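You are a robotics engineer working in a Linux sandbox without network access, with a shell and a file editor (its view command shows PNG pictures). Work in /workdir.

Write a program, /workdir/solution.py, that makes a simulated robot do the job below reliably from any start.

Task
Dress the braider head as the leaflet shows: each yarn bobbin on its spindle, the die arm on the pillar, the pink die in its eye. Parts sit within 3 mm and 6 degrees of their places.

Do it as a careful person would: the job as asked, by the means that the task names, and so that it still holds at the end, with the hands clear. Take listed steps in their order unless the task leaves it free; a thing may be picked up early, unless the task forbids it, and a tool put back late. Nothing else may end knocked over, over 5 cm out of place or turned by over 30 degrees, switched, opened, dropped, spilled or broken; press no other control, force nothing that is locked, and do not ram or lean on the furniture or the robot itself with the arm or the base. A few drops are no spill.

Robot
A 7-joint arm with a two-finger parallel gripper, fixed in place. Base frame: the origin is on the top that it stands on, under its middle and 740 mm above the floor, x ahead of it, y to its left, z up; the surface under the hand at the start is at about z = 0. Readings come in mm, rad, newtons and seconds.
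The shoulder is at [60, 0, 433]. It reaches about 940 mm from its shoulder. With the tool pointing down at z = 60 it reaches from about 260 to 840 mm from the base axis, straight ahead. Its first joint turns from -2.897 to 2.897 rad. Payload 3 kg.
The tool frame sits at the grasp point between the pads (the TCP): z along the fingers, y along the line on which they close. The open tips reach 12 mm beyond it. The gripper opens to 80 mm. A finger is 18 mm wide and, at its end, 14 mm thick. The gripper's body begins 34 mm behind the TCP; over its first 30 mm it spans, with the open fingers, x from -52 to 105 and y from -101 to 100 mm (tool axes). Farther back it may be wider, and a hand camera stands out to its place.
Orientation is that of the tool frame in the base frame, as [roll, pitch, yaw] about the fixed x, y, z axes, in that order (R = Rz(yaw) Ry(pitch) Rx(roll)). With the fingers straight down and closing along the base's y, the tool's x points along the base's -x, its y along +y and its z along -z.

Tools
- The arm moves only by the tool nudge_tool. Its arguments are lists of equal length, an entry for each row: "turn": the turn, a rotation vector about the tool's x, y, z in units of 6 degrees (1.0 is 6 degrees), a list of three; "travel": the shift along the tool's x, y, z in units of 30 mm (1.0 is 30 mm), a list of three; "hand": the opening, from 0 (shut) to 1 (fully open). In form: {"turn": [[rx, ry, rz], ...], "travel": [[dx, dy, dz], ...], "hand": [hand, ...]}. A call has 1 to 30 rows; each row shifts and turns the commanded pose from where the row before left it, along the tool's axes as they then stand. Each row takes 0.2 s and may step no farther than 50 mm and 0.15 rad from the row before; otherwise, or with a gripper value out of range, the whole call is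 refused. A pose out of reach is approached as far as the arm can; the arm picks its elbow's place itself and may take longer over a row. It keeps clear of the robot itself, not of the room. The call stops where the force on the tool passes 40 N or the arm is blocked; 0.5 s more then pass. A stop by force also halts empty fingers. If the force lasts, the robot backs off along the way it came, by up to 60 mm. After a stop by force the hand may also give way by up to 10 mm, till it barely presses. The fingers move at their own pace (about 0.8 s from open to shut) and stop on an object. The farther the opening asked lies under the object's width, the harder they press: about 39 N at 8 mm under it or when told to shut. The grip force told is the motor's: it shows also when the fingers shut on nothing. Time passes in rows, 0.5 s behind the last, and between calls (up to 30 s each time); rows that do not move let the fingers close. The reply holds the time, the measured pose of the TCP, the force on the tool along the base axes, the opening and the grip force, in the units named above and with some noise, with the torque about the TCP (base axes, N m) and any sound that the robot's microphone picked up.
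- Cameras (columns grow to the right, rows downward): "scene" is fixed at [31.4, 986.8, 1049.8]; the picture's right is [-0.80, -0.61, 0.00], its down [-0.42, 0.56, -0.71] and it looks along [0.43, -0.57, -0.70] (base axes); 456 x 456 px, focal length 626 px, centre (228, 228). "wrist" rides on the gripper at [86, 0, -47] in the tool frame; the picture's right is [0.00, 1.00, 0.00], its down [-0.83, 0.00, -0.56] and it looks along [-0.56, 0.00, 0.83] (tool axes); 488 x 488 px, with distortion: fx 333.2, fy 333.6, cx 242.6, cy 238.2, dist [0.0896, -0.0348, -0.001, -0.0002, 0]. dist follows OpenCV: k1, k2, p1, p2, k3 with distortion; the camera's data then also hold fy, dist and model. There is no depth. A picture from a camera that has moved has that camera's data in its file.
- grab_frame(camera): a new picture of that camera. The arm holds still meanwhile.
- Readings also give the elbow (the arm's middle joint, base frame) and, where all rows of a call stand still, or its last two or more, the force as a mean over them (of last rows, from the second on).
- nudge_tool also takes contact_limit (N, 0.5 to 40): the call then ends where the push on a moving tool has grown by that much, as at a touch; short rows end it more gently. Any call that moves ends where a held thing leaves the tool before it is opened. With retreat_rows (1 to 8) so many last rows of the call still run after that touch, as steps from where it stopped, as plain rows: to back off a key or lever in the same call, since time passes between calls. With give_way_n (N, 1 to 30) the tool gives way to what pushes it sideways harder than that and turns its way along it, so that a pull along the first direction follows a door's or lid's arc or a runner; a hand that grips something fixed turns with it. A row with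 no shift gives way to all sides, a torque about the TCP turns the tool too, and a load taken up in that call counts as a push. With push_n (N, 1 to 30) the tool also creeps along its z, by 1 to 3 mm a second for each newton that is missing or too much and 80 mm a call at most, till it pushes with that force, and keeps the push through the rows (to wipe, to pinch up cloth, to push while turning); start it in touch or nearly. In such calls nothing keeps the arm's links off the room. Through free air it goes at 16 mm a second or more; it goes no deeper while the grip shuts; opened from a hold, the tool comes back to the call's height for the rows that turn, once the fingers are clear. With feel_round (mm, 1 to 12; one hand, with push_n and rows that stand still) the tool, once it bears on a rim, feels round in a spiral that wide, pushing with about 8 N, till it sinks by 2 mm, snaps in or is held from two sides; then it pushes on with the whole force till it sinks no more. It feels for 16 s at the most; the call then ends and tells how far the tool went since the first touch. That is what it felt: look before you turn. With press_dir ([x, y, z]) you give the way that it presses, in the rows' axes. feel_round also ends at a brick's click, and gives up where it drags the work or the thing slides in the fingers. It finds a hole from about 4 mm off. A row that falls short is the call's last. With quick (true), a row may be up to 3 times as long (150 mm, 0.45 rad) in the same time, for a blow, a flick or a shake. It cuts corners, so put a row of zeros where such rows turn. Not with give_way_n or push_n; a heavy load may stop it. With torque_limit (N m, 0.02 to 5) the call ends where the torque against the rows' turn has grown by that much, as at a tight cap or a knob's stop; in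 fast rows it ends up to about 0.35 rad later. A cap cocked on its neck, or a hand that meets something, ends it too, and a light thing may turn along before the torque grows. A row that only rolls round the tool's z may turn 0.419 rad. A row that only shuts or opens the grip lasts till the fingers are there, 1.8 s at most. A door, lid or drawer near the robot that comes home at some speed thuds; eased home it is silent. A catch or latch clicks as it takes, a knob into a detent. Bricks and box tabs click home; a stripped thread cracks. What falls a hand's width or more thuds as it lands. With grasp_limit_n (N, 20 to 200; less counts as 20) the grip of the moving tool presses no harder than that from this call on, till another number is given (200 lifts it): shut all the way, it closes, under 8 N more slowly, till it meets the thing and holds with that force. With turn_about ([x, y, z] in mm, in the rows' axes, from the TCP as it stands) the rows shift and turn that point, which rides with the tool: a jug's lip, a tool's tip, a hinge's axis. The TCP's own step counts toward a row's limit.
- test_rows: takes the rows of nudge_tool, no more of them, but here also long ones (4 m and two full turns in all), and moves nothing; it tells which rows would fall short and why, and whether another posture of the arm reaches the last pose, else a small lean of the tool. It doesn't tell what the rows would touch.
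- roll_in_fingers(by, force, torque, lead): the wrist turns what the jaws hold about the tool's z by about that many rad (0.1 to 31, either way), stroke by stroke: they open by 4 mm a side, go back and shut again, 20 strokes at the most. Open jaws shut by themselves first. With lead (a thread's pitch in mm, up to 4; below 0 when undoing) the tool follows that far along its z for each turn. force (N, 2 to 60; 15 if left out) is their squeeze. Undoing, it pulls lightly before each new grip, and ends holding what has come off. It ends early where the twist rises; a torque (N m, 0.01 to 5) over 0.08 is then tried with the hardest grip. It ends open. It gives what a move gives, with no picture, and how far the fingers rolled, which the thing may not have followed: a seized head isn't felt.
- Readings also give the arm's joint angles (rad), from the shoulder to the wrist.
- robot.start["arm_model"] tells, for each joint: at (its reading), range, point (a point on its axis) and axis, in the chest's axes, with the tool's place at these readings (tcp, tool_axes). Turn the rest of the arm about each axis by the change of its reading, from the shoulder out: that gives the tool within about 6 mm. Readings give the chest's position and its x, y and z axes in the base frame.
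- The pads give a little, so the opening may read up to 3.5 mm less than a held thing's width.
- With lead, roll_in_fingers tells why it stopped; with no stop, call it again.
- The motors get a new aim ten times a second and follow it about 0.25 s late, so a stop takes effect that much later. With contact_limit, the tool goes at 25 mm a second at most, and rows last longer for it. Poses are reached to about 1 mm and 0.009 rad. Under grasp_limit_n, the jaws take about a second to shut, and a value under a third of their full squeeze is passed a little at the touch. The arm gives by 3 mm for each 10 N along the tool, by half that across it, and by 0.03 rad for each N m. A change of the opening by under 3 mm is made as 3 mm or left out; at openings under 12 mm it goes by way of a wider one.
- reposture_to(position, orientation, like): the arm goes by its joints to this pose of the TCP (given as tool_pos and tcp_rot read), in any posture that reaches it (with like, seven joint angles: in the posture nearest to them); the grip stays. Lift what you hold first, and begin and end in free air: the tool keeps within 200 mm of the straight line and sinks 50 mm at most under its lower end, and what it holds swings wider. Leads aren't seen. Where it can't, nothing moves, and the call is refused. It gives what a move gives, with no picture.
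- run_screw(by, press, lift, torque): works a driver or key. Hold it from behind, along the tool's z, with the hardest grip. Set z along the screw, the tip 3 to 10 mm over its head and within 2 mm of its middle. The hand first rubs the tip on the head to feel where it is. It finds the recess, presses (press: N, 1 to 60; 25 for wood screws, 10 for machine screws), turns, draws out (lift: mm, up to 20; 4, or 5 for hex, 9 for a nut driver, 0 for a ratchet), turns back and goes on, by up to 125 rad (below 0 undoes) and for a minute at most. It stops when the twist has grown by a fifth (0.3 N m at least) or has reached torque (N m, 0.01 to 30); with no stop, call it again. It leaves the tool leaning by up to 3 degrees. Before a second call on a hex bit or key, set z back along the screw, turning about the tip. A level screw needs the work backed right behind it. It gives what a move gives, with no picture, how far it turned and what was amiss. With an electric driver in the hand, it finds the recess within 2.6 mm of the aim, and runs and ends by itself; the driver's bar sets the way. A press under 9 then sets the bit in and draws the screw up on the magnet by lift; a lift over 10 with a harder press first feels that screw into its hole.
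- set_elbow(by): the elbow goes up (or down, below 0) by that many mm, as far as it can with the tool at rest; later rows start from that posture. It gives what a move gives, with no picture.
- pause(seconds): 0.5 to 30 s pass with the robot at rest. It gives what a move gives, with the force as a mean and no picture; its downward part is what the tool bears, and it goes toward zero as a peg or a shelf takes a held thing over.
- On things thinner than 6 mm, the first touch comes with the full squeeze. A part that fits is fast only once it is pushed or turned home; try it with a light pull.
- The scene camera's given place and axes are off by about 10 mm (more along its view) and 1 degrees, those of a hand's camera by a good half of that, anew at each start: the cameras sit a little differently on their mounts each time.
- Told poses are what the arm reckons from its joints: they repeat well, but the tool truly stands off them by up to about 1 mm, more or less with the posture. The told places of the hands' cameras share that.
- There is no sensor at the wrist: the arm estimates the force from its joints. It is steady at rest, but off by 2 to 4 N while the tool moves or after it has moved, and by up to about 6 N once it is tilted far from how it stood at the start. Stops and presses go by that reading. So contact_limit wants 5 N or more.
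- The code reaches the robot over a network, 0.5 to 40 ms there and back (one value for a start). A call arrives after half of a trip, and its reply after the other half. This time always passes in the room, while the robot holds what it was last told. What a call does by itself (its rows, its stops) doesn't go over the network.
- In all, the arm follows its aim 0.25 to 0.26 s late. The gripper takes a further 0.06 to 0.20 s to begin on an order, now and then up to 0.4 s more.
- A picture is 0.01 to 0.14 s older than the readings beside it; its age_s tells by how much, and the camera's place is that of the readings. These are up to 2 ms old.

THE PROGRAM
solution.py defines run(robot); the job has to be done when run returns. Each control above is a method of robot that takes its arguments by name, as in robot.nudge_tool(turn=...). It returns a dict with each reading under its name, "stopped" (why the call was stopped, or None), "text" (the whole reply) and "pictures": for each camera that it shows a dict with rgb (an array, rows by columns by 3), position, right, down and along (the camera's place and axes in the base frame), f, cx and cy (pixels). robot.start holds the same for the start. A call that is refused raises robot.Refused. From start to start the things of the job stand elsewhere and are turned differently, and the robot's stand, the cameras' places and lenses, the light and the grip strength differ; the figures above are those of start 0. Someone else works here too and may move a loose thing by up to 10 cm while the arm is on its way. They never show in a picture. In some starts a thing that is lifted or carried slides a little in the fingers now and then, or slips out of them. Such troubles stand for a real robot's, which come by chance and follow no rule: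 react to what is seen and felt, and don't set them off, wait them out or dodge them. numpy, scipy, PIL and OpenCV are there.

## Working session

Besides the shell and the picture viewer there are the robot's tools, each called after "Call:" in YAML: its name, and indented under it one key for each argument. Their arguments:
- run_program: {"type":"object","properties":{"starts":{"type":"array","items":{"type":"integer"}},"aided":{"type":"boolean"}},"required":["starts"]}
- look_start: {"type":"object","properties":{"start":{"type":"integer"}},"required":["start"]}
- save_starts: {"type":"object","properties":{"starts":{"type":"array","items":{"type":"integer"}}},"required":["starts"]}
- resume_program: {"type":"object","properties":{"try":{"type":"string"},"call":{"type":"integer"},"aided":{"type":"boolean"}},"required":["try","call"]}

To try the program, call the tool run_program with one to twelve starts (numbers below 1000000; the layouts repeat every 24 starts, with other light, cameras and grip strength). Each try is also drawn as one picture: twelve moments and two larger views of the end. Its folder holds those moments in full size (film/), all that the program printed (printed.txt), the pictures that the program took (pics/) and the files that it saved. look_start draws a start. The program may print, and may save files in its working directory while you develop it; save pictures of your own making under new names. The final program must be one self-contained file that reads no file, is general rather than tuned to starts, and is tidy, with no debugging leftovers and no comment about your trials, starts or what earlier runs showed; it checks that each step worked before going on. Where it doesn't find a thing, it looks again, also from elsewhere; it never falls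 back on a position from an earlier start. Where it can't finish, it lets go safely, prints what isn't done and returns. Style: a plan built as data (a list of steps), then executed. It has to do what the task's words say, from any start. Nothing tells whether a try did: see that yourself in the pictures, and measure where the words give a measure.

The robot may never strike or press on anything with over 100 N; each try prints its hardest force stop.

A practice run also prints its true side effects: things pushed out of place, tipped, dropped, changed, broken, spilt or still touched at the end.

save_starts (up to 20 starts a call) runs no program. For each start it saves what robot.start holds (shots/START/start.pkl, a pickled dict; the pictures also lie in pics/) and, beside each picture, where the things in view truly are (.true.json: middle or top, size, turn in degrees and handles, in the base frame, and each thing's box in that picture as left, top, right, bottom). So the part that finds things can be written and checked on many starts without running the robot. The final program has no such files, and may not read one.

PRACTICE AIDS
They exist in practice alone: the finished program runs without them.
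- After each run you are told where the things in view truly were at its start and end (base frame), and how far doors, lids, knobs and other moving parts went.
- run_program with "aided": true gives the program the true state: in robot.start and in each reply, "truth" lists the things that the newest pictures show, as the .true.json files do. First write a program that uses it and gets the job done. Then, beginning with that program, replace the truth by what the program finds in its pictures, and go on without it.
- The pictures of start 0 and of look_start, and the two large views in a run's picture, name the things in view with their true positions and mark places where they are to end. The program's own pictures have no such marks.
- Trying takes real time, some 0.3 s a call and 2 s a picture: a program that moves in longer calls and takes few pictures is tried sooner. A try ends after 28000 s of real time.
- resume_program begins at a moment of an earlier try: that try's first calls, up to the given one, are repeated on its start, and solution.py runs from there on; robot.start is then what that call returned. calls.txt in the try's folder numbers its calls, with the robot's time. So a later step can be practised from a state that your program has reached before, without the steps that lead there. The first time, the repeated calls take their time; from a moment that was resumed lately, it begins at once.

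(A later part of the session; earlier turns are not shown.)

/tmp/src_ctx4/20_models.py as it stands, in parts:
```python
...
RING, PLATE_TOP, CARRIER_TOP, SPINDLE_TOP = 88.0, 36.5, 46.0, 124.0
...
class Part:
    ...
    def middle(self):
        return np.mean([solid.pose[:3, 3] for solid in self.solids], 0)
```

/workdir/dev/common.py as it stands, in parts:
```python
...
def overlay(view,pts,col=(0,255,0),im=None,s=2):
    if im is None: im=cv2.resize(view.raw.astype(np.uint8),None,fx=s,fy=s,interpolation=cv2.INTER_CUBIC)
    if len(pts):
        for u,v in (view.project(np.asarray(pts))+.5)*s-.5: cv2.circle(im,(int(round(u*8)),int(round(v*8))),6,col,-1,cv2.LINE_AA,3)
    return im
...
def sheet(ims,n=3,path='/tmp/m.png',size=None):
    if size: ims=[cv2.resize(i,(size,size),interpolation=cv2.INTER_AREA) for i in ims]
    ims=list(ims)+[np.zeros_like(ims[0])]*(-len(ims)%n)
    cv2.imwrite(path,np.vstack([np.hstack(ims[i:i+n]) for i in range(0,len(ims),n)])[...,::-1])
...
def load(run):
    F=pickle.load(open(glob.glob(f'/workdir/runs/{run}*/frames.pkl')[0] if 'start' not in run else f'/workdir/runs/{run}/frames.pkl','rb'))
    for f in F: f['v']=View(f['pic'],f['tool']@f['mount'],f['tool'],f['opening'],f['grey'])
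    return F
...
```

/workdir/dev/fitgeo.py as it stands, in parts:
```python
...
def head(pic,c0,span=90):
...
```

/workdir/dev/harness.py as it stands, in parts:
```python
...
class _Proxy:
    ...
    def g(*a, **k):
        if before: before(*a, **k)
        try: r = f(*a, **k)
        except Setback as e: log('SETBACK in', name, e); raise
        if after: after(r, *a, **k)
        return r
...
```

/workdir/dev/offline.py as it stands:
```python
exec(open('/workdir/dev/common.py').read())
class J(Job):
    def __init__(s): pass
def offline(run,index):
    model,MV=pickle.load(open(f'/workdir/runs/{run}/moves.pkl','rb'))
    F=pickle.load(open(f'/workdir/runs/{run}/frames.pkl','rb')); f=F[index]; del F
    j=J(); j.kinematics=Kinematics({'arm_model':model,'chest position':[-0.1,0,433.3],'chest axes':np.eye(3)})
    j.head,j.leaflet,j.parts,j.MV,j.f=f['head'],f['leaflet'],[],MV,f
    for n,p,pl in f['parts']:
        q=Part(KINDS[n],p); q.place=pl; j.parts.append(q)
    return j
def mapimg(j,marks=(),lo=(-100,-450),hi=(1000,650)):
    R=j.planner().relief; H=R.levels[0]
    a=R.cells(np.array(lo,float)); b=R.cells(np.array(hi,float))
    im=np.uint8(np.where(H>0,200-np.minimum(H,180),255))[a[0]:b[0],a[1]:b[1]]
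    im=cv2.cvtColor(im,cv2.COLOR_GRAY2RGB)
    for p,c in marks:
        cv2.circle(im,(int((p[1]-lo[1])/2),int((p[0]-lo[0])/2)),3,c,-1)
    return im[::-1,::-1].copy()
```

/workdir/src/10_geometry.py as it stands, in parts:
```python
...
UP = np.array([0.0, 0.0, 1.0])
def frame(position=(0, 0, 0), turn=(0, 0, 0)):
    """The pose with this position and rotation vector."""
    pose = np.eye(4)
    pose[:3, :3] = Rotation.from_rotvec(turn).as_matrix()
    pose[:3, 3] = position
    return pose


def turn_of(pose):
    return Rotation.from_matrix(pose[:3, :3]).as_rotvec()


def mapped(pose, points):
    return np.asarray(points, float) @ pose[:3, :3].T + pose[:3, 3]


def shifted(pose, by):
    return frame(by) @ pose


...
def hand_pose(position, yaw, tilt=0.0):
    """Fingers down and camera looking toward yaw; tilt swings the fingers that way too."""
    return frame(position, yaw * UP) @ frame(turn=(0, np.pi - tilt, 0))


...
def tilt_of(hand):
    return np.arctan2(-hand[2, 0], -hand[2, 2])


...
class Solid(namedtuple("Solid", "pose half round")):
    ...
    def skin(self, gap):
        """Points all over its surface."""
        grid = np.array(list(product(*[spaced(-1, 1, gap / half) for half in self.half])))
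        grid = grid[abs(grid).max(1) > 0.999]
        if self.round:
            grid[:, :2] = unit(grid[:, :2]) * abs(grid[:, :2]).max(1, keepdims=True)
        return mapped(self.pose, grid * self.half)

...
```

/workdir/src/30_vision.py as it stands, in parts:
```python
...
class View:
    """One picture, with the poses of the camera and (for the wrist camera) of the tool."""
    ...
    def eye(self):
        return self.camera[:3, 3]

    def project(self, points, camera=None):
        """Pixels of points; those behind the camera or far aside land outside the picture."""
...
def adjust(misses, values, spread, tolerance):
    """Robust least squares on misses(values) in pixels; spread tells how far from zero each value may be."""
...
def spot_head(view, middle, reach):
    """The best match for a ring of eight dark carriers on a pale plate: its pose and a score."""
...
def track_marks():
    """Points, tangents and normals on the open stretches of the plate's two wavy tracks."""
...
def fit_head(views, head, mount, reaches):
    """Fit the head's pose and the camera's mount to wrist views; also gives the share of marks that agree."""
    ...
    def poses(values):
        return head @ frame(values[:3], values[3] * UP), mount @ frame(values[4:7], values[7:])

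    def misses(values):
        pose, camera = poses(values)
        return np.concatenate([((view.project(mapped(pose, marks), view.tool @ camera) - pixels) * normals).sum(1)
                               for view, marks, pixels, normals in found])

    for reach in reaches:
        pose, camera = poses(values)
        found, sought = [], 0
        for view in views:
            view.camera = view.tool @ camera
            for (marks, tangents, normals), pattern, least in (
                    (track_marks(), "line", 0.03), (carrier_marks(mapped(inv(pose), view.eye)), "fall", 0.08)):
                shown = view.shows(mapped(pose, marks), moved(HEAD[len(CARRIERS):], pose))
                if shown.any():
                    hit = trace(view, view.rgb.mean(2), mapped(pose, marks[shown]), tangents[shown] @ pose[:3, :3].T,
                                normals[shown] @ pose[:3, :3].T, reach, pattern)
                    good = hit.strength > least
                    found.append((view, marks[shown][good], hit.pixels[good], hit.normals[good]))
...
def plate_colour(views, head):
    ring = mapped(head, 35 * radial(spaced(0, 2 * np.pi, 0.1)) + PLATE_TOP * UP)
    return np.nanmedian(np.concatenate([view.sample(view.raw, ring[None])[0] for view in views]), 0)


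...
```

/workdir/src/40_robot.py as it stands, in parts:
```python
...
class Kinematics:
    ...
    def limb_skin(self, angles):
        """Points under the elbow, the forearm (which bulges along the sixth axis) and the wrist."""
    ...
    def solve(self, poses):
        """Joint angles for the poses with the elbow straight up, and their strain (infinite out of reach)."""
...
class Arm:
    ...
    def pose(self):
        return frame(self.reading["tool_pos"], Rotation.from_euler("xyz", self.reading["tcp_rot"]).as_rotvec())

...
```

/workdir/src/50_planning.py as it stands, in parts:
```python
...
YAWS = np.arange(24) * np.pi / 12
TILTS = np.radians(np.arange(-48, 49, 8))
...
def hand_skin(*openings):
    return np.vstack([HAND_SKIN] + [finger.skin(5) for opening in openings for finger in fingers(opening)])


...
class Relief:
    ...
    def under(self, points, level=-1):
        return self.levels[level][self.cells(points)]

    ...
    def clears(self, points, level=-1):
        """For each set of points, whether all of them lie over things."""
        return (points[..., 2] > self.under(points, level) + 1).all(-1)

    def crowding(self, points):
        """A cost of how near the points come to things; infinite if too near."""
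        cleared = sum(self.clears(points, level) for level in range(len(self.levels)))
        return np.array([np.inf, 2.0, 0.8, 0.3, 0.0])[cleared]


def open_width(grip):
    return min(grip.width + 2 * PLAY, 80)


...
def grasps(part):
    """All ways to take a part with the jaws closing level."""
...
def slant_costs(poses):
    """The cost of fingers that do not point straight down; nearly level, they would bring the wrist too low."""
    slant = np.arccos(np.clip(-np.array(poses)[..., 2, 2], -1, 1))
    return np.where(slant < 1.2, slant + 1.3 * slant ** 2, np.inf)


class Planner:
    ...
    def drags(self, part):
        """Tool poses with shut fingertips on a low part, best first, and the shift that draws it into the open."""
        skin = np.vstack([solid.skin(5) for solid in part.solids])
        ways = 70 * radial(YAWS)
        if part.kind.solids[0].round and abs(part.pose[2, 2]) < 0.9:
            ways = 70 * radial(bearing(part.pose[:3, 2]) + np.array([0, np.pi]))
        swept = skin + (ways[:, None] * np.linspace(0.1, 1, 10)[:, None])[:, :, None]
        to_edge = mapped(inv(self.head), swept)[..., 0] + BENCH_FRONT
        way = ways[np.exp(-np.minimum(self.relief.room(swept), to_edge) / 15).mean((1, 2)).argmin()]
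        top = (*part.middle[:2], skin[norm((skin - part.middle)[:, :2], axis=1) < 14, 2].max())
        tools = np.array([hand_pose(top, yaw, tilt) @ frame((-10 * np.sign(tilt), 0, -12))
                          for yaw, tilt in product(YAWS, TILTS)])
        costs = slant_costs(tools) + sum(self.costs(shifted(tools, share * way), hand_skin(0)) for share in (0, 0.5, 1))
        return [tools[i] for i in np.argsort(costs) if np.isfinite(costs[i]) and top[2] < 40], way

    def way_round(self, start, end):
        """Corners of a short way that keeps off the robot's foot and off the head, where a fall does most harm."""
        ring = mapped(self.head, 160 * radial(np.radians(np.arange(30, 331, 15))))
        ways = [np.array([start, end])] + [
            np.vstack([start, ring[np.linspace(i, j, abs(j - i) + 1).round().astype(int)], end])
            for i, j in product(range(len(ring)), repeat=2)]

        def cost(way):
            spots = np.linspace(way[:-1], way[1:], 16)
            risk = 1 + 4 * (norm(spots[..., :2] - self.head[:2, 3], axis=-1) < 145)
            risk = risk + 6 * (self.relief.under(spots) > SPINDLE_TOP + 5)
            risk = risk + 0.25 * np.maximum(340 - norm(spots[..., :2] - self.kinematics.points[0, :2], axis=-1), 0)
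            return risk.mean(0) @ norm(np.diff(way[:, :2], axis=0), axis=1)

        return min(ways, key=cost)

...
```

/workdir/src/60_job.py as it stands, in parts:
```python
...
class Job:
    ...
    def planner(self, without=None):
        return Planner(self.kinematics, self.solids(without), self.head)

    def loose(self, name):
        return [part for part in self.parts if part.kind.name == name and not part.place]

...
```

Call:
run_program:
  starts: [96,97,98,99,100,101,102,103,104,105,106,107]

```text
start 96: the program ran to its end; ended at 597 s after 366 calls; force stops 0; side effects: none; picture: runs/027_start96/film.png
truly, at the start (base frame, mm): yarn bobbin middle [905.0, 156.0, 35.0], turned -1.0 degrees; yarn bobbin middle [638.0, 104.0, 35.0], turned 150.0 degrees; yarn bobbin middle [605.0, 218.0, 35.0], turned 27.0 degrees; yarn bobbin middle [725.0, 329.0, 35.0], turned -136.0 degrees; yarn bobbin middle [492.0, 325.0, 35.0], turned -171.0 degrees; yarn bobbin middle [778.0, 147.0, 35.0], turned -34.0 degrees; yarn bobbin middle [592.0, 291.0, 35.0], turned -97.0 degrees; yarn bobbin middle [277.0, 328.0, 35.0], turned -95.0 degrees; die arm middle [309.0, -48.0, 12.0], turned -8.0 degrees; braiding die middle [201.0, 175.0, 14.0], turned 7.0 degrees
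truly, at the end (base frame, mm): yarn bobbin middle [492.0, 195.0, 81.0], turned 89.0 degrees; yarn bobbin middle [376.0, 80.0, 81.0], turned -179.0 degrees; yarn bobbin middle [444.0, 81.0, 81.0], turned 12.0 degrees; yarn bobbin middle [444.0, 244.0, 81.0], turned -137.0 degrees; yarn bobbin middle [328.0, 128.0, 81.0], turned -171.0 degrees; yarn bobbin middle [492.0, 128.0, 81.0], turned -32.0 degrees; yarn bobbin middle [376.0, 243.0, 81.0], turned -23.0 degrees; yarn bobbin middle [329.0, 196.0, 81.0], turned -107.0 degrees; die arm middle [410.0, 89.0, 146.0], turned -180.0 degrees; braiding die middle [410.0, 162.0, 144.0], turned -23.0 degrees

start 97: the program ran to its end; ended at 532 s after 342 calls; force stops 0; side effects: none; picture: runs/027_start97/film.png
truly, at the start (base frame, mm): yarn bobbin middle [285.0, -726.0, 35.0], turned -52.0 degrees; yarn bobbin middle [293.0, -632.0, 35.0], turned 44.0 degrees; yarn bobbin middle [378.0, -311.0, 35.0], turned 82.0 degrees; yarn bobbin middle [403.0, -580.0, 35.0], turned -47.0 degrees; yarn bobbin middle [380.0, -210.0, 35.0], turned 53.0 degrees; yarn bobbin middle [377.0, -784.0, 35.0], turned 140.0 degrees; yarn bobbin middle [201.0, -770.0, 35.0], turned -129.0 degrees; yarn bobbin middle [376.0, -437.0, 35.0], turned -26.0 degrees; die arm middle [240.0, -168.0, 12.0], turned -114.0 degrees; braiding die middle [89.0, -272.0, 14.0], turned 143.0 degrees
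truly, at the end (base frame, mm): yarn bobbin middle [246.0, -542.0, 81.0], turned -48.0 degrees; yarn bobbin middle [130.0, -426.0, 81.0], turned 17.0 degrees; yarn bobbin middle [294.0, -426.0, 81.0], turned 69.0 degrees; yarn bobbin middle [294.0, -494.0, 81.0], turned -40.0 degrees; yarn bobbin middle [178.0, -379.0, 81.0], turned 8.0 degrees; yarn bobbin middle [179.0, -542.0, 81.0], turned -8.0 degrees; yarn bobbin middle [131.0, -493.0, 81.0], turned -154.0 degrees; yarn bobbin middle [246.0, -379.0, 81.0], turned 80.0 degrees; die arm middle [347.0, -451.0, 12.0], turned 174.0 degrees; braiding die middle [89.0, -272.0, 14.0], turned 143.0 degrees; braider leaflet middle [-25.0, -664.0, 133.0], turned 101.0 degrees
Setback at the pillar: stopped in row 10: the held thing left the tool; the commanded pose is now the measured one
Putting off the pillar: the die arm cannot be reached
Putting off the pillar: the die arm cannot be reached
Putting off the pillar: the die arm cannot be reached
Not done: die arm at the pillar
Not done: die at the eye

start 98: the program ran to its end; ended at 526 s after 334 calls; force stops 0; side effects: none; picture: runs/027_start98/film.png
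truly, at the start (base frame, mm): yarn bobbin middle [394.0, -788.0, 35.0], turned -122.0 degrees; yarn bobbin middle [237.0, -599.0, 35.0], turned -10.0 degrees; yarn bobbin middle [426.0, -406.0, 35.0], turned -77.0 degrees; yarn bobbin middle [314.0, -627.0, 35.0], turned -128.0 degrees; yarn bobbin middle [320.0, -18.0, 35.0], turned -61.0 degrees; yarn bobbin middle [189.0, -703.0, 35.0], turned 95.0 degrees; yarn bobbin middle [425.0, -673.0, 35.0], turned -10.0 degrees; yarn bobbin middle [379.0, -232.0, 35.0], turned 24.0 degrees; die arm middle [234.0, -132.0, 12.0], turned -110.0 degrees; braiding die middle [308.0, -254.0, 14.0], turned -51.0 degrees
truly, at the end (base frame, mm): yarn bobbin middle [296.0, -492.0, 81.0], turned 56.0 degrees; yarn bobbin middle [229.0, -491.0, 81.0], turned 11.0 degrees; yarn bobbin middle [344.0, -376.0, 81.0], turned -77.0 degrees; yarn bobbin middle [344.0, -444.0, 81.0], turned -110.0 degrees; yarn bobbin middle [229.0, -329.0, 81.0], turned -110.0 degrees; yarn bobbin middle [181.0, -377.0, 81.0], turned 95.0 degrees; yarn bobbin middle [181.0, -444.0, 81.0], turned 66.0 degrees; yarn bobbin middle [296.0, -328.0, 81.0], turned -8.0 degrees; die arm middle [188.0, -410.0, 146.0], turned 90.0 degrees; braiding die middle [262.0, -410.0, 144.0], turned -65.0 degrees

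start 99: the program ran to its end; ended at 679 s after 455 calls; force stops 0; side effects: none; picture: runs/027_start99/film.png
truly, at the start (base frame, mm): yarn bobbin middle [366.0, -215.0, 35.0], turned 93.0 degrees; yarn bobbin middle [568.0, -639.0, 35.0], turned -134.0 degrees; yarn bobbin middle [126.0, -353.0, 35.0], turned 52.0 degrees; yarn bobbin middle [641.0, -542.0, 35.0], turned -16.0 degrees; yarn bobbin middle [329.0, -139.0, 35.0], turned -44.0 degrees; yarn bobbin middle [486.0, -491.0, 35.0], turned 161.0 degrees; yarn bobbin middle [484.0, -699.0, 35.0], turned 49.0 degrees; yarn bobbin middle [235.0, -142.0, 35.0], turned -138.0 degrees; die arm middle [66.0, -284.0, 12.0], turned -20.0 degrees; braiding die middle [265.0, -52.0, 14.0], turned -157.0 degrees; thickness gauge lifting lever middle [-260.0, -854.0, 211.0], turned to -0.0 degrees (shut 0.0, open 55.0); thickness gauge middle [-269.0, -820.0, 155.0], turned -45.0 degrees
truly, at the end (base frame, mm): yarn bobbin middle [415.0, -421.0, 81.0], turned 55.0 degrees; yarn bobbin middle [253.0, -421.0, 81.0], turned -165.0 degrees; yarn bobbin middle [368.0, -307.0, 81.0], turned 124.0 degrees; yarn bobbin middle [415.0, -354.0, 81.0], turned -48.0 degrees; yarn bobbin middle [253.0, -354.0, 81.0], turned -119.0 degrees; yarn bobbin middle [368.0, -469.0, 81.0], turned 147.0 degrees; yarn bobbin middle [301.0, -469.0, 81.0], turned -100.0 degrees; yarn bobbin middle [301.0, -306.0, 81.0], turned -153.0 degrees; die arm middle [282.0, -439.0, 146.0], turned 135.0 degrees; braiding die middle [333.0, -388.0, 144.0], turned 158.0 degrees; braider leaflet middle [326.0, -799.0, 133.0], turned 138.0 degrees
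truly, parts that move: thickness gauge lifting lever turns from 0 (shut) to 55 (open) degrees: -0 at the start, -0 to -0 on the way, -0 at the end
Setback at the spindle 6: the red bobbin is no longer where it was
Setback at the spindle 1: stopped in row 5: the held thing left the tool; the commanded pose is now the measured one
Setback at the spindle 1: stopped in row 5: the held thing left the tool; the commanded pose is now the measured one
Setback at the spindle 1: stopped in row 14: the held thing left the tool; the commanded pose is now the measured one

start 100: the program ran to its end; ended at 647 s after 414 calls; force stops 0; side effects: none; picture: runs/027_start100/film.png
truly, at the start (base frame, mm): yarn bobbin middle [710.0, 113.0, 35.0], turned 43.0 degrees; yarn bobbin middle [624.0, 308.0, 35.0], turned 157.0 degrees; yarn bobbin middle [231.0, 277.0, 35.0], turned 60.0 degrees; yarn bobbin middle [805.0, 114.0, 35.0], turned 54.0 degrees; yarn bobbin middle [291.0, 124.0, 35.0], turned -149.0 degrees; yarn bobbin middle [675.0, 238.0, 35.0], turned -124.0 degrees; yarn bobbin middle [804.0, 190.0, 35.0], turned 112.0 degrees; yarn bobbin middle [447.0, 322.0, 35.0], turned -22.0 degrees; die arm middle [340.0, 10.0, 12.0], turned -79.0 degrees; braiding die middle [359.0, 152.0, 14.0], turned -161.0 degrees; braider leaflet middle [709.0, -111.0, 133.0], turned -164.0 degrees
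truly, at the end (base frame, mm): yarn bobbin middle [591.0, 196.0, 81.0], turned 51.0 degrees; yarn bobbin middle [544.0, 244.0, 81.0], turned 97.0 degrees; yarn bobbin middle [477.0, 244.0, 81.0], turned 31.0 degrees; yarn bobbin middle [592.0, 129.0, 81.0], turned 52.0 degrees; yarn bobbin middle [429.0, 128.0, 81.0], turned 122.0 degrees; yarn bobbin middle [476.0, 81.0, 81.0], turned -137.0 degrees; yarn bobbin middle [544.0, 81.0, 81.0], turned 82.0 degrees; yarn bobbin middle [428.0, 195.0, 81.0], turned -33.0 degrees; die arm middle [510.0, 89.0, 146.0], turned -180.0 degrees; braiding die middle [510.0, 162.0, 144.0], turned -161.0 degrees; braider leaflet middle [709.0, -111.0, 133.0], turned -164.0 degrees
Setback at the spindle 6: the red bobbin is no longer where it was
Setback at the pillar: stopped in row 5: the held thing left the tool; the commanded pose is now the measured one

start 101: the program ran to its end; ended at 555 s after 353 calls; force stops 0; side effects: none; picture: runs/027_start101/film.png
truly, at the start (base frame, mm): yarn bobbin middle [623.0, -377.0, 35.0], turned 132.0 degrees; yarn bobbin middle [619.0, -507.0, 35.0], turned 37.0 degrees; yarn bobbin middle [343.0, -118.0, 35.0], turned 45.0 degrees; yarn bobbin middle [661.0, -450.0, 35.0], turned 17.0 degrees; yarn bobbin middle [266.0, 37.0, 35.0], turned -143.0 degrees; yarn bobbin middle [532.0, -464.0, 35.0], turned -97.0 degrees; yarn bobbin middle [731.0, -437.0, 35.0], turned 43.0 degrees; yarn bobbin middle [386.0, -20.0, 35.0], turned -38.0 degrees; die arm middle [552.0, -143.0, 12.0], turned 35.0 degrees; braiding die middle [275.0, -167.0, 14.0], turned -138.0 degrees
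truly, at the end (base frame, mm): yarn bobbin middle [521.0, -315.0, 81.0], turned 90.0 degrees; yarn bobbin middle [474.0, -363.0, 81.0], turned 43.0 degrees; yarn bobbin middle [474.0, -200.0, 81.0], turned 46.0 degrees; yarn bobbin middle [521.0, -248.0, 81.0], turned 38.0 degrees; yarn bobbin middle [358.0, -248.0, 81.0], turned 84.0 degrees; yarn bobbin middle [359.0, -315.0, 81.0], turned -80.0 degrees; yarn bobbin middle [406.0, -363.0, 81.0], turned 147.0 degrees; yarn bobbin middle [406.0, -201.0, 81.0], turned -61.0 degrees; die arm middle [388.0, -333.0, 146.0], turned 135.0 degrees; braiding die middle [439.0, -282.0, 144.0], turned -135.0 degrees
Setback at the spindle 2: the red bobbin is no longer where it was

start 102: the program ran to its end; ended at 507 s after 329 calls; force stops 0; side effects: none; picture: runs/027_start102/film.png
truly, at the start (base frame, mm): yarn bobbin middle [599.0, 336.0, 35.0], turned 117.0 degrees; yarn bobbin middle [806.0, 259.0, 35.0], turned 13.0 degrees; yarn bobbin middle [358.0, 76.0, 35.0], turned 1.0 degrees; yarn bobbin middle [836.0, 339.0, 35.0], turned -171.0 degrees; yarn bobbin middle [295.0, 170.0, 35.0], turned 101.0 degrees; yarn bobbin middle [652.0, 155.0, 35.0], turned 135.0 degrees; yarn bobbin middle [707.0, 354.0, 35.0], turned -22.0 degrees; yarn bobbin middle [308.0, 256.0, 35.0], turned -7.0 degrees; die arm middle [390.0, 377.0, 12.0], turned -65.0 degrees; braiding die middle [256.0, 308.0, 14.0], turned -7.0 degrees
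truly, at the end (base frame, mm): yarn bobbin middle [542.0, 246.0, 81.0], turned 117.0 degrees; yarn bobbin middle [541.0, 178.0, 81.0], turned 14.0 degrees; yarn bobbin middle [493.0, 131.0, 81.0], turned -44.0 degrees; yarn bobbin middle [494.0, 293.0, 81.0], turned 131.0 degrees; yarn bobbin middle [379.0, 179.0, 81.0], turned 85.0 degrees; yarn bobbin middle [426.0, 131.0, 81.0], turned 153.0 degrees; yarn bobbin middle [426.0, 293.0, 81.0], turned -10.0 degrees; yarn bobbin middle [378.0, 246.0, 81.0], turned -73.0 degrees; die arm middle [460.0, 139.0, 146.0], turned -180.0 degrees; braiding die middle [460.0, 212.0, 144.0], turned -37.0 degrees; braider leaflet middle [623.0, -108.0, 133.0], turned -174.0 degrees

start 103: the program ran to its end; ended at 534 s after 335 calls; force stops 0; side effects: none; picture: runs/027_start103/film.png
truly, at the start (base frame, mm): yarn bobbin middle [416.0, 428.0, 35.0], turned 130.0 degrees; yarn bobbin middle [846.0, 338.0, 35.0], turned 32.0 degrees; yarn bobbin middle [319.0, 448.0, 35.0], turned 37.0 degrees; yarn bobbin middle [598.0, 200.0, 35.0], turned 92.0 degrees; yarn bobbin middle [34.0, 319.0, 35.0], turned 61.0 degrees; yarn bobbin middle [514.0, 415.0, 35.0], turned -159.0 degrees; yarn bobbin middle [591.0, 434.0, 35.0], turned -66.0 degrees; yarn bobbin middle [219.0, 459.0, 35.0], turned -67.0 degrees; die arm middle [190.0, 336.0, 12.0], turned 62.0 degrees; braiding die middle [243.0, 222.0, 14.0], turned -178.0 degrees
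truly, at the end (base frame, mm): yarn bobbin middle [492.0, 296.0, 81.0], turned 115.0 degrees; yarn bobbin middle [492.0, 229.0, 81.0], turned -118.0 degrees; yarn bobbin middle [376.0, 344.0, 81.0], turned 37.0 degrees; yarn bobbin middle [376.0, 181.0, 81.0], turned 107.0 degrees; yarn bobbin middle [329.0, 229.0, 81.0], turned 16.0 degrees; yarn bobbin middle [443.0, 344.0, 81.0], turned 124.0 degrees; yarn bobbin middle [444.0, 182.0, 81.0], turned -81.0 degrees; yarn bobbin middle [328.0, 296.0, 81.0], turned -96.0 degrees; die arm middle [410.0, 189.0, 146.0], turned -180.0 degrees; braiding die middle [410.0, 262.0, 144.0], turned 167.0 degrees

start 104: the program ran to its end; ended at 751 s after 444 calls; force stops 0; side effects: none; picture: runs/027_start104/film.png
truly, at the start (base frame, mm): yarn bobbin middle [809.0, -394.0, 35.0], turned -159.0 degrees; yarn bobbin middle [630.0, -172.0, 35.0], turned 117.0 degrees; yarn bobbin middle [348.0, -31.0, 35.0], turned 101.0 degrees; yarn bobbin middle [743.0, -514.0, 35.0], turned 73.0 degrees; yarn bobbin middle [311.0, 153.0, 35.0], turned 128.0 degrees; yarn bobbin middle [438.0, -357.0, 35.0], turned -106.0 degrees; yarn bobbin middle [746.0, -317.0, 35.0], turned 133.0 degrees; yarn bobbin middle [274.0, 52.0, 35.0], turned 75.0 degrees; die arm middle [151.0, -200.0, 12.0], turned -30.0 degrees; braiding die middle [255.0, 107.0, 14.0], turned 138.0 degrees
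truly, at the end (base frame, mm): yarn bobbin middle [486.0, -209.0, 81.0], turned 23.0 degrees; yarn bobbin middle [486.0, -142.0, 81.0], turned 117.0 degrees; yarn bobbin middle [439.0, -94.0, 81.0], turned 101.0 degrees; yarn bobbin middle [438.0, -257.0, 81.0], turned 166.0 degrees; yarn bobbin middle [324.0, -141.0, 81.0], turned 71.0 degrees; yarn bobbin middle [324.0, -209.0, 81.0], turned -76.0 degrees; yarn bobbin middle [371.0, -256.0, 81.0], turned -152.0 degrees; yarn bobbin middle [370.0, -94.0, 81.0], turned 44.0 degrees; die arm middle [352.0, -227.0, 146.0], turned 135.0 degrees; braiding die middle [405.0, -175.0, 144.0], turned 79.0 degrees
Setback at the spindle 7: the white bobbin slipped from the fingers

start 105: the program ran to its end; ended at 635 s after 385 calls; force stops 0; side effects: none; picture: runs/027_start105/film.png
truly, at the start (base frame, mm): yarn bobbin middle [496.0, 135.0, 35.0], turned 144.0 degrees; yarn bobbin middle [595.0, 103.0, 35.0], turned 62.0 degrees; yarn bobbin middle [325.0, -3.0, 35.0], turned -80.0 degrees; yarn bobbin middle [914.0, 116.0, 35.0], turned -175.0 degrees; yarn bobbin middle [251.0, 119.0, 35.0], turned 152.0 degrees; yarn bobbin middle [807.0, -48.0, 35.0], turned -165.0 degrees; yarn bobbin middle [705.0, 34.0, 35.0], turned -130.0 degrees; yarn bobbin middle [314.0, -99.0, 35.0], turned -67.0 degrees; die arm middle [229.0, -153.0, 12.0], turned 12.0 degrees; braiding die middle [360.0, 123.0, 14.0], turned -16.0 degrees
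truly, at the end (base frame, mm): yarn bobbin middle [591.0, -4.0, 81.0], turned 128.0 degrees; yarn bobbin middle [544.0, 43.0, 81.0], turned -73.0 degrees; yarn bobbin middle [477.0, 44.0, 81.0], turned -78.0 degrees; yarn bobbin middle [592.0, -72.0, 81.0], turned -82.0 degrees; yarn bobbin middle [429.0, -72.0, 81.0], turned 49.0 degrees; yarn bobbin middle [476.0, -119.0, 81.0], turned -180.0 degrees; yarn bobbin middle [544.0, -119.0, 81.0], turned -146.0 degrees; yarn bobbin middle [429.0, -5.0, 81.0], turned -35.0 degrees; die arm middle [510.0, -111.0, 146.0], turned -180.0 degrees; braiding die middle [510.0, -38.0, 144.0], turned -46.0 degrees; braider leaflet middle [663.0, -352.0, 133.0], turned 177.0 degrees

start 106: the program ran to its end; ended at 96 s after 63 calls; force stops 0; side effects: none; picture: runs/027_start106/film.png
truly, at the start (base frame, mm): yarn bobbin middle [705.0, -349.0, 35.0], turned 124.0 degrees; yarn bobbin middle [612.0, -219.0, 35.0], turned -169.0 degrees; yarn bobbin middle [167.0, -272.0, 35.0], turned 47.0 degrees; yarn bobbin middle [679.0, -250.0, 35.0], turned -104.0 degrees; yarn bobbin middle [482.0, -30.0, 35.0], turned 3.0 degrees; yarn bobbin middle [430.0, -393.0, 35.0], turned -25.0 degrees; yarn bobbin middle [786.0, -348.0, 35.0], turned 42.0 degrees; yarn bobbin middle [345.0, 103.0, 35.0], turned 109.0 degrees; die arm middle [244.0, 46.0, 12.0], turned -106.0 degrees; braiding die middle [243.0, 196.0, 14.0], turned 128.0 degrees
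truly, at the end (base frame, mm): yarn bobbin middle [705.0, -349.0, 35.0], turned 124.0 degrees; yarn bobbin middle [612.0, -219.0, 35.0], turned -169.0 degrees; yarn bobbin middle [167.0, -272.0, 35.0], turned 47.0 degrees; yarn bobbin middle [679.0, -250.0, 35.0], turned -104.0 degrees; yarn bobbin middle [482.0, -30.0, 35.0], turned 3.0 degrees; yarn bobbin middle [430.0, -393.0, 35.0], turned -25.0 degrees; yarn bobbin middle [786.0, -348.0, 35.0], turned 42.0 degrees; yarn bobbin middle [345.0, 103.0, 35.0], turned 109.0 degrees; die arm middle [244.0, 46.0, 12.0], turned -106.0 degrees; braiding die middle [243.0, 196.0, 14.0], turned 128.0 degrees
Setback: the head's pictures do not agree with each other
Setback: the head's pictures do not agree with each other
Setback: the head's pictures do not agree with each other
Not done: red bobbin at the spindle 2
Not done: red bobbin at the spindle 6
Not done: blue bobbin at the spindle 4
Not done: blue bobbin at the spindle 8
Not done: white bobbin at the spindle 1
Not done: white bobbin at the spindle 3
Not done: white bobbin at the spindle 5
Not done: white bobbin at the spindle 7
Not done: die arm at the pillar
Not done: die at the eye

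start 107: the program ran to its end; ended at 555 s after 355 calls; force stops 0; side effects: none; picture: runs/027_start107/film.png
truly, at the start (base frame, mm): yarn bobbin middle [850.0, 314.0, 35.0], turned -16.0 degrees; yarn bobbin middle [750.0, 290.0, 35.0], turned 92.0 degrees; yarn bobbin middle [249.0, 312.0, 35.0], turned -67.0 degrees; yarn bobbin middle [620.0, 302.0, 35.0], turned 11.0 degrees; yarn bobbin middle [446.0, 325.0, 35.0], turned -160.0 degrees; yarn bobbin middle [680.0, 229.0, 35.0], turned 73.0 degrees; yarn bobbin middle [683.0, 129.0, 35.0], turned 41.0 degrees; yarn bobbin middle [296.0, 220.0, 35.0], turned 115.0 degrees; die arm middle [288.0, -2.0, 12.0], turned -81.0 degrees; braiding die middle [326.0, 295.0, 14.0], turned 145.0 degrees
truly, at the end (base frame, mm): yarn bobbin middle [591.0, 196.0, 81.0], turned -107.0 degrees; yarn bobbin middle [592.0, 129.0, 81.0], turned 72.0 degrees; yarn bobbin middle [476.0, 243.0, 81.0], turned -97.0 degrees; yarn bobbin middle [544.0, 243.0, 81.0], turned -64.0 degrees; yarn bobbin middle [428.0, 128.0, 81.0], turned 155.0 degrees; yarn bobbin middle [476.0, 82.0, 81.0], turned 57.0 degrees; yarn bobbin middle [544.0, 81.0, 81.0], turned 45.0 degrees; yarn bobbin middle [428.0, 195.0, 81.0], turned 97.0 degrees; die arm middle [510.0, 89.0, 146.0], turned -180.0 degrees; braiding die middle [510.0, 162.0, 144.0], turned 115.0 degrees
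Setback at the spindle 6: the red bobbin is no longer where it was
```

```bash
cd /workdir; grep -v "nudge\|picture" runs/027_start106/log.txt | cut -c1-170 | head -14; cat > /tmp/c.py <<'P'
exec(open('dev/common.py').read())
F=load('027_start106'); ims=[]
for f in F[:7]:
    v=f['v']; ims.append(overlay(v,mapped(F[6]['head'],track_marks()[0]),s=1))
del F
F=pickle.load(open('runs/027_start97/frames.pkl','rb'))
i=max(k for k,f in enumerate(F) if any(n=='die arm' for n,p,pl in f['parts'])); 
k=[k for k,f in enumerate(F) if f['held']=='die arm']; print(len(F),k)
for f in F[-9:-8]+F[-4:-3]: ims.append(np.asarray(f['pic']['rgb'],np.uint8))
sheet(ims,3,size=400)
P
python3 /tmp/c.py
```

```text
spot_head [ 437. -213.] 8.3
    1 repos 0  t=2 [ 472.4 -234.9  335. ] F [-0.6  1.4  1.4] o 80.0 0.1 q [-0.5  0.2 -0.   2.1  0.   1.3 -0. ]  
spot_head [ 426.5 -211. ] 8.9
    4 repos 0  t=5 [ 527.1 -120.1  335. ] F [ 0.4 -1.2  0.6] o 80.0 0.1 q [-0.4  0.2  0.1  2.1  0.1  1.3  0.2]  
    7 repos 0  t=9 [ 397.7 -344.7  334.7] F [ 0.  -1.7  1.2] o 80.0 0.0 q [-0.8  0.2 -0.   2.1 -0.1  1.3 -0.2]  
    10 repos 0  t=14 [ 443.3 -190.3  335.3] F [-0.6 -1.2 -0.6] o 80.0 0.1 q [-0.5 -0.2  0.   2.6  0.3  0.7  1.5]  
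    13 repos 0  t=20 [ 441.8 -171.5  334.8] F [-1.3 -1.4 -1.4] o 80.0 0.2 q [-0.3 -0.2 -0.   2.6 -0.6  0.9 -1.1]  
    16 repos 0  t=25 [ 429.  -354.2  334.6] F [0.5 0.4 1. ] o 80.0 0.0 q [-0.6  0.  -0.2  2.3  0.   0.8 -3.2]  
    19 repos 0  t=28 [ 517.8 -141.4  334.9] F [-0.6 -1.6  0.1] o 80.0 0.0 q [-0.4 -0.1  0.1  2.6 -0.2  0.5 -2.6]  
head [ 431.  -210.4    0.1] 0.09 mount [ 82.2  -1.6 -41. ] [-485.5 -463.5 1511.9] q=0.46
spot_head [ 437. -213.] 8.3
    22 repos 0  t=34 [ 474.2 -234.   335.3] F [-0.2  0.7  2.1] o 80.0 0.0 q [-0.5  0.2 -0.1  2.1  0.   1.3 -0. ]  
spot_head [ 426.5 -211. ] 8.9
    25 repos 0  t=38 [ 526.8 -119.9  335.2] F [-1.  -2.4  0.3] o 80.0 0.1 q [-0.3  0.2  0.   2.1  0.1  1.3  0.2]  
71 []
```

View /tmp/m.png

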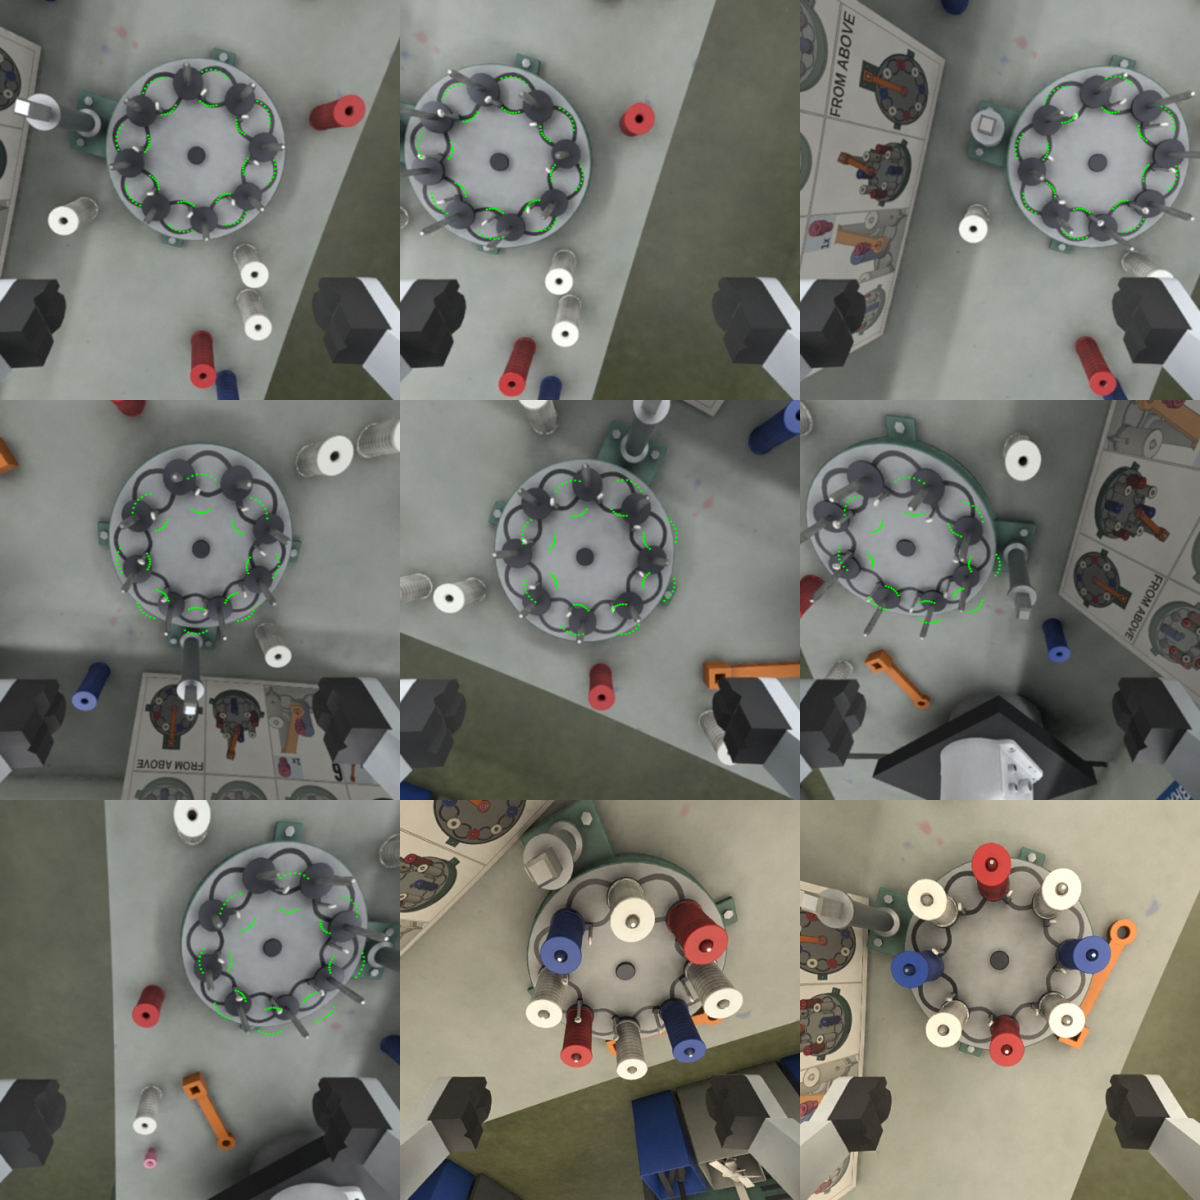

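```bash
cd /workdir; cat > /tmp/o.py <<'P'
exec(open('dev/offline.py').read())
j=offline('027_start97',-1); part=j.loose('die arm')[0]; P=j.planner(part)
print('head',j.head[:2,3],'arm',mapped(inv(j.head),mapped(part.pose,[(0,0,0),(148,0,0)])),part.pose[:3,2])
for grip in part.kind.grips:
    o=[g for g in grasps(part) if g.grip is grip]; T=np.array([g.tool for g in o]); a,st=j.kinematics.solve(T)
    limbs=P.relief.clears(j.kinematics.limb_skin(a)); sk=hand_skin(grip.width,open_width(grip))
    hand=np.array([np.isfinite(P.relief.crowding(mapped(t,sk))) for t in T])
    print('  grip',grip.point,len(o),'reach',np.isfinite(st).sum(),'limbs',limbs.sum(),'hand',hand.sum(),'all',(np.isfinite(st)&limbs&hand).sum())
    if grip.floor:
        for t in T[::3]:
            p=mapped(t,sk); g=p[:,2]-P.relief.under(p,0); print('     ',np.degrees(tilt_of(t)).round(),sk[g.argmin()],g.min().round())
T,way=P.drags(part); print(len(T),way)
P
python3 /tmp/o.py; grep -v "fit q\|picture\|repos\|nudge" runs/027_start97/log.txt | tail -32 | cut -c1-100 | uniq -c | head -20
```

```text
head [ 211.97 -460.42] arm [[-126.77   65.01    0.34]
 [-143.25  -82.07    0.21]] [0. 0. 1.]
  grip (0, 0, 12) 26 reach 22 limbs 8 hand 0 all 0
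  grip (0, 0, 27.5) 26 reach 19 limbs 10 hand 0 all 0
      -48.0 [ 0.  41.5 12. ] -14.0
      -24.0 [ 75.    3.2 -44. ] -16.0
      0.0 [ 93. -16. -44.] -44.0
      24.0 [ 99. -16. -44.] -87.0
      48.0 [111. -16. -44.] -139.0
      -32.0 [-53. -18. -43.] -78.0
      -8.0 [-46.4 -18.  -43. ] -60.0
      16.0 [-39.8 -18.  -43. ] -35.0
      40.0 [ -5.  -30.5  12. ] -12.0
  grip (35, 0, 6) 26 reach 22 limbs 0 hand 0 all 0
  grip (60, 0, 6) 26 reach 22 limbs 0 hand 0 all 0
  grip (85, 0, 6) 26 reach 21 limbs 2 hand 0 all 0
  grip (115, 0, 6) 26 reach 21 limbs 7 hand 0 all 0
0 [ 18.12 -67.61   0.  ]
      1 RECOVER
      1   noticed ['die[89, -272, 14]', 'die a[347, -451, 8]']
      1 STEP Step(part='die arm', place='pillar', needs=('spindle 1', 'spindle 2', 'spindle 3', 'spindle 4',
      1   noticed ['die[89, -272, 14]', 'die a[348, -451, 8]']
      5   moves 0 []
      1 SETBACK in attempt the die arm cannot be reached
      2 REVIEW
      1 STEP Step(part='die arm', place='pillar', needs=('spindle 1', 'spindle 2', 'spindle 3', 'spindle 4',
      1   noticed ['die[89, -272, 14]', 'die a[347, -451, 8]']
      5   moves 0 []
      1 SETBACK in attempt the die arm cannot be reached
      2 REVIEW
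      1 STEP Step(part='die arm', place='pillar', needs=('spindle 1', 'spindle 2', 'spindle 3', 'spindle 4',
      1   noticed ['die[89, -272, 14]', 'die a[347, -451, 8]']
      5   moves 0 []
      1 SETBACK in attempt the die arm cannot be reached
      1 REVIEW
      1 cpu 33.750960789 calls 342
```

```bash
cd /workdir; python3 - <<'P'
def sub(p,a,b):
    s=open(p).read(); assert s.count(a)==1,(p,a,s.count(a)); open(p,'w').write(s.replace(a,b))
V='src/30_vision.py'
sub(V,'''    for reach in reaches:
        pose, camera = poses(values)
        found, sought = [], 0
        for view in views:
            view.camera''','''    # First by the ring's middle alone, which is found even where the marks are too far off to be traced.
    found = []
    for view in views:
        ring, score = spot_head(view, head[:3, 3], 70)
        if score > 4:
            found.append((view, [CARRIER_TOP * UP], view.project(ring[:3, 3] + CARRIER_TOP * UP), np.eye(2)))
    for tolerance in (20, 6, 2) if found else ():
        values = adjust(misses, values, spread, tolerance)

    for reach in reaches:
        pose, camera = poses(values)
        found, sought = [], 0
        for view in views:
            view.camera''')
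P='src/50_planning.py'
s=open(P).read(); a=s.index("        top = (*part.middle[:2], skin["); b=s.index('    def way_round')
s=s[:a]+'''        spots = [solid.pose[:2, 3] for solid in part.solids]
        tops = [(*spot, skin[norm(skin[:, :2] - spot, axis=1) < 14, 2].max()) for spot in spots]
        tools = np.array([hand_pose(top, yaw, tilt) @ frame((-10 * np.sign(tilt), 0, -12))
                          for top, yaw, tilt in product(tops, YAWS, TILTS)])
        costs = slant_costs(tools) + norm((tools[:, :3, 3] - part.middle)[:, :2], axis=1) / 50
        costs += sum(self.costs(shifted(tools, share * way), hand_skin(0)) for share in (0, 0.5, 1))
        return [tools[i] for i in np.argsort(costs) if np.isfinite(costs[i]) and skin[:, 2].max() < 40], way

'''+s[b:]
open(P,'w').write(s)
P
cat > /tmp/c.py <<'P'
exec(open('dev/common.py').read())
r=np.random.default_rng(0)
for d in sorted(glob.glob('runs/026*')+glob.glob('runs/027*')):
    F=pickle.load(open(d+'/frames.pkl','rb')); ref=F[-1]; F=F[:7]; out=[]
    for k in range(4):
        mount=F[0]['mount']@(frame(r.normal(0,4,3),r.normal(0,0.012,3)) if k else np.eye(4))
        V=[View(f['pic'],f['tool']@mount,f['tool'],f['opening']) for f in F]
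        head,sc=spot_head(V[0],F[1]['head'][:3,3],260); grey=plate_colour(V,head)
        for v in V: v.rgb=v.raw/np.float32(grey)
        sc=[spot_head(v,head[:3,3],70)[1] for v in V]
        t=time.time(); h,m,q=fit_head(V,head,mount,(14,10,6,4,3,2))
        out.append(f"q{q:.2f} dh{norm((h-ref['head'])[:3,3]):.1f}")
    e=inv(F[0]['mount'])@ref['mount']
    print(d[-3:],*out,f'minscore {min(sc):.1f} t{time.time()-t:.1f} mounterr {norm(e[:3,3]):.1f} {np.degrees(norm(turn_of(e))):.1f}',flush=True)
P
python3 /tmp/c.py; python3 /tmp/o.py | tail -1
```

```text
t72 q0.93 dh0.4 q0.93 dh0.4 q0.93 dh0.4 q0.93 dh0.4 minscore 6.7 t0.7 mounterr 9.8 0.5
t73 q0.93 dh0.2 q0.93 dh0.2 q0.93 dh0.2 q0.93 dh0.2 minscore 7.6 t0.7 mounterr 7.5 0.3
t74 q0.94 dh0.3 q0.94 dh0.4 q0.94 dh0.3 q0.94 dh0.3 minscore 7.4 t0.7 mounterr 7.8 0.8
t75 q0.93 dh0.1 q0.93 dh0.1 q0.93 dh0.1 q0.93 dh0.1 minscore 7.4 t0.7 mounterr 10.8 0.6
t76 q0.92 dh0.4 q0.92 dh0.4 q0.92 dh0.4 q0.92 dh0.4 minscore 7.6 t0.7 mounterr 10.4 0.8
t77 q0.92 dh0.2 q0.92 dh0.2 q0.92 dh0.3 q0.92 dh0.2 minscore 7.6 t0.7 mounterr 4.7 0.5
t78 q0.93 dh0.2 q0.93 dh0.2 q0.93 dh0.2 q0.93 dh0.2 minscore 7.3 t0.7 mounterr 11.2 0.3
t79 q0.93 dh0.2 q0.93 dh0.3 q0.93 dh0.3 q0.93 dh0.2 minscore 7.7 t0.7 mounterr 6.4 0.8
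t80 q0.93 dh0.3 q0.93 dh0.3 q0.93 dh0.3 q0.93 dh0.3 minscore 6.0 t0.6 mounterr 10.4 0.7
t81 q0.94 dh0.2 q0.94 dh0.3 q0.94 dh0.3 q0.94 dh0.2 minscore 7.4 t0.6 mounterr 4.5 0.6
t82 q0.94 dh0.1 q0.94 dh0.2 q0.94 dh0.1 q0.94 dh0.1 minscore 7.5 t0.7 mounterr 9.7 0.9
t83 q0.93 dh0.5 q0.93 dh0.5 q0.93 dh0.5 q0.93 dh0.5 minscore 7.6 t0.7 mounterr 3.3 0.7
100 q0.93 dh0.5 q0.93 dh0.5 q0.93 dh0.5 q0.93 dh0.5 minscore 7.6 t0.7 mounterr 9.3 0.2
101 q0.93 dh0.1 q0.93 dh0.0 q0.93 dh0.1 q0.93 dh0.1 minscore 7.6 t0.7 mounterr 11.2 0.4
102 q0.94 dh0.3 q0.94 dh0.3 q0.94 dh0.2 q0.94 dh0.2 minscore 7.7 t0.7 mounterr 4.8 0.8
103 q0.93 dh0.1 q0.93 dh0.1 q0.93 dh0.1 q0.93 dh0.2 minscore 7.7 t0.7 mounterr 10.2 0.3
104 q0.93 dh0.4 q0.94 dh0.4 q0.94 dh0.4 q0.94 dh0.4 minscore 6.1 t0.7 mounterr 4.8 0.1
105 q0.94 dh0.2 q0.94 dh0.2 q0.93 dh0.2 q0.94 dh0.2 minscore 7.5 t0.7 mounterr 12.1 0.6
106 q0.94 dh13.2 q0.93 dh13.2 q0.94 dh13.2 q0.94 dh13.2 minscore 8.0 t0.8 mounterr 0.0 0.0
107 q0.93 dh0.2 q0.93 dh0.2 q0.93 dh0.1 q0.93 dh0.2 minscore 7.4 t0.7 mounterr 9.4 0.7
t96 q0.93 dh0.1 q0.93 dh0.1 q0.93 dh0.1 q0.93 dh0.1 minscore 7.3 t0.8 mounterr 13.3 1.1
t97 q0.94 dh0.1 q0.94 dh0.1 q0.94 dh0.1 q0.94 dh0.1 minscore 7.4 t0.8 mounterr 5.1 0.5
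t98 q0.93 dh0.3 q0.93 dh0.3 q0.94 dh0.3 q0.93 dh0.3 minscore 7.5 t0.8 mounterr 10.1 0.3
t99 q0.93 dh0.2 q0.93 dh0.2 q0.93 dh0.2 q0.93 dh0.2 minscore 7.0 t0.9 mounterr 17.1 0.3
22 [ 18.12 -67.61   0.  ]
```

```bash
cd /workdir; ls; ls src dev; cat dev/build.sh; wc -l src/*.py; awk 'length>120' src/*.py
```

```text
__pycache__
dev
pics
runs
shots
solution.py
src
start0
dev:
brief.sh
build.sh
cal2.pkl
calib.pkl
common.py
ev.sh
feas.py
fitgeo.py
fp.py
geo.py
harness.py
heads.pkl
holds.pkl
holds.py
lib0.py
mkresume.py
offline.py
post.py
show.sh
wall.py
x_drop.py
x_loop.py

src:
10_geometry.py
20_models.py
30_vision.py
40_robot.py
50_planning.py
60_job.py
#!/bin/bash
# build.sh [final | extra.py]
cd /workdir
if [ "$1" = final ]; then cat src/*.py > solution.py; else
cat src/*.py > solution.py
python3 - "$1" <<'P'
import sys
h=open('dev/harness.py').read()
if sys.argv[1]: h=h.replace('#EXTRA',open(sys.argv[1]).read())
open('solution.py','a').write(h)
P
fi
python3 -m py_compile solution.py && wc -l solution.py
  198 src/10_geometry.py
   94 src/20_models.py
  402 src/30_vision.py
  176 src/40_robot.py
  200 src/50_planning.py
  531 src/60_job.py
 1601 total
```

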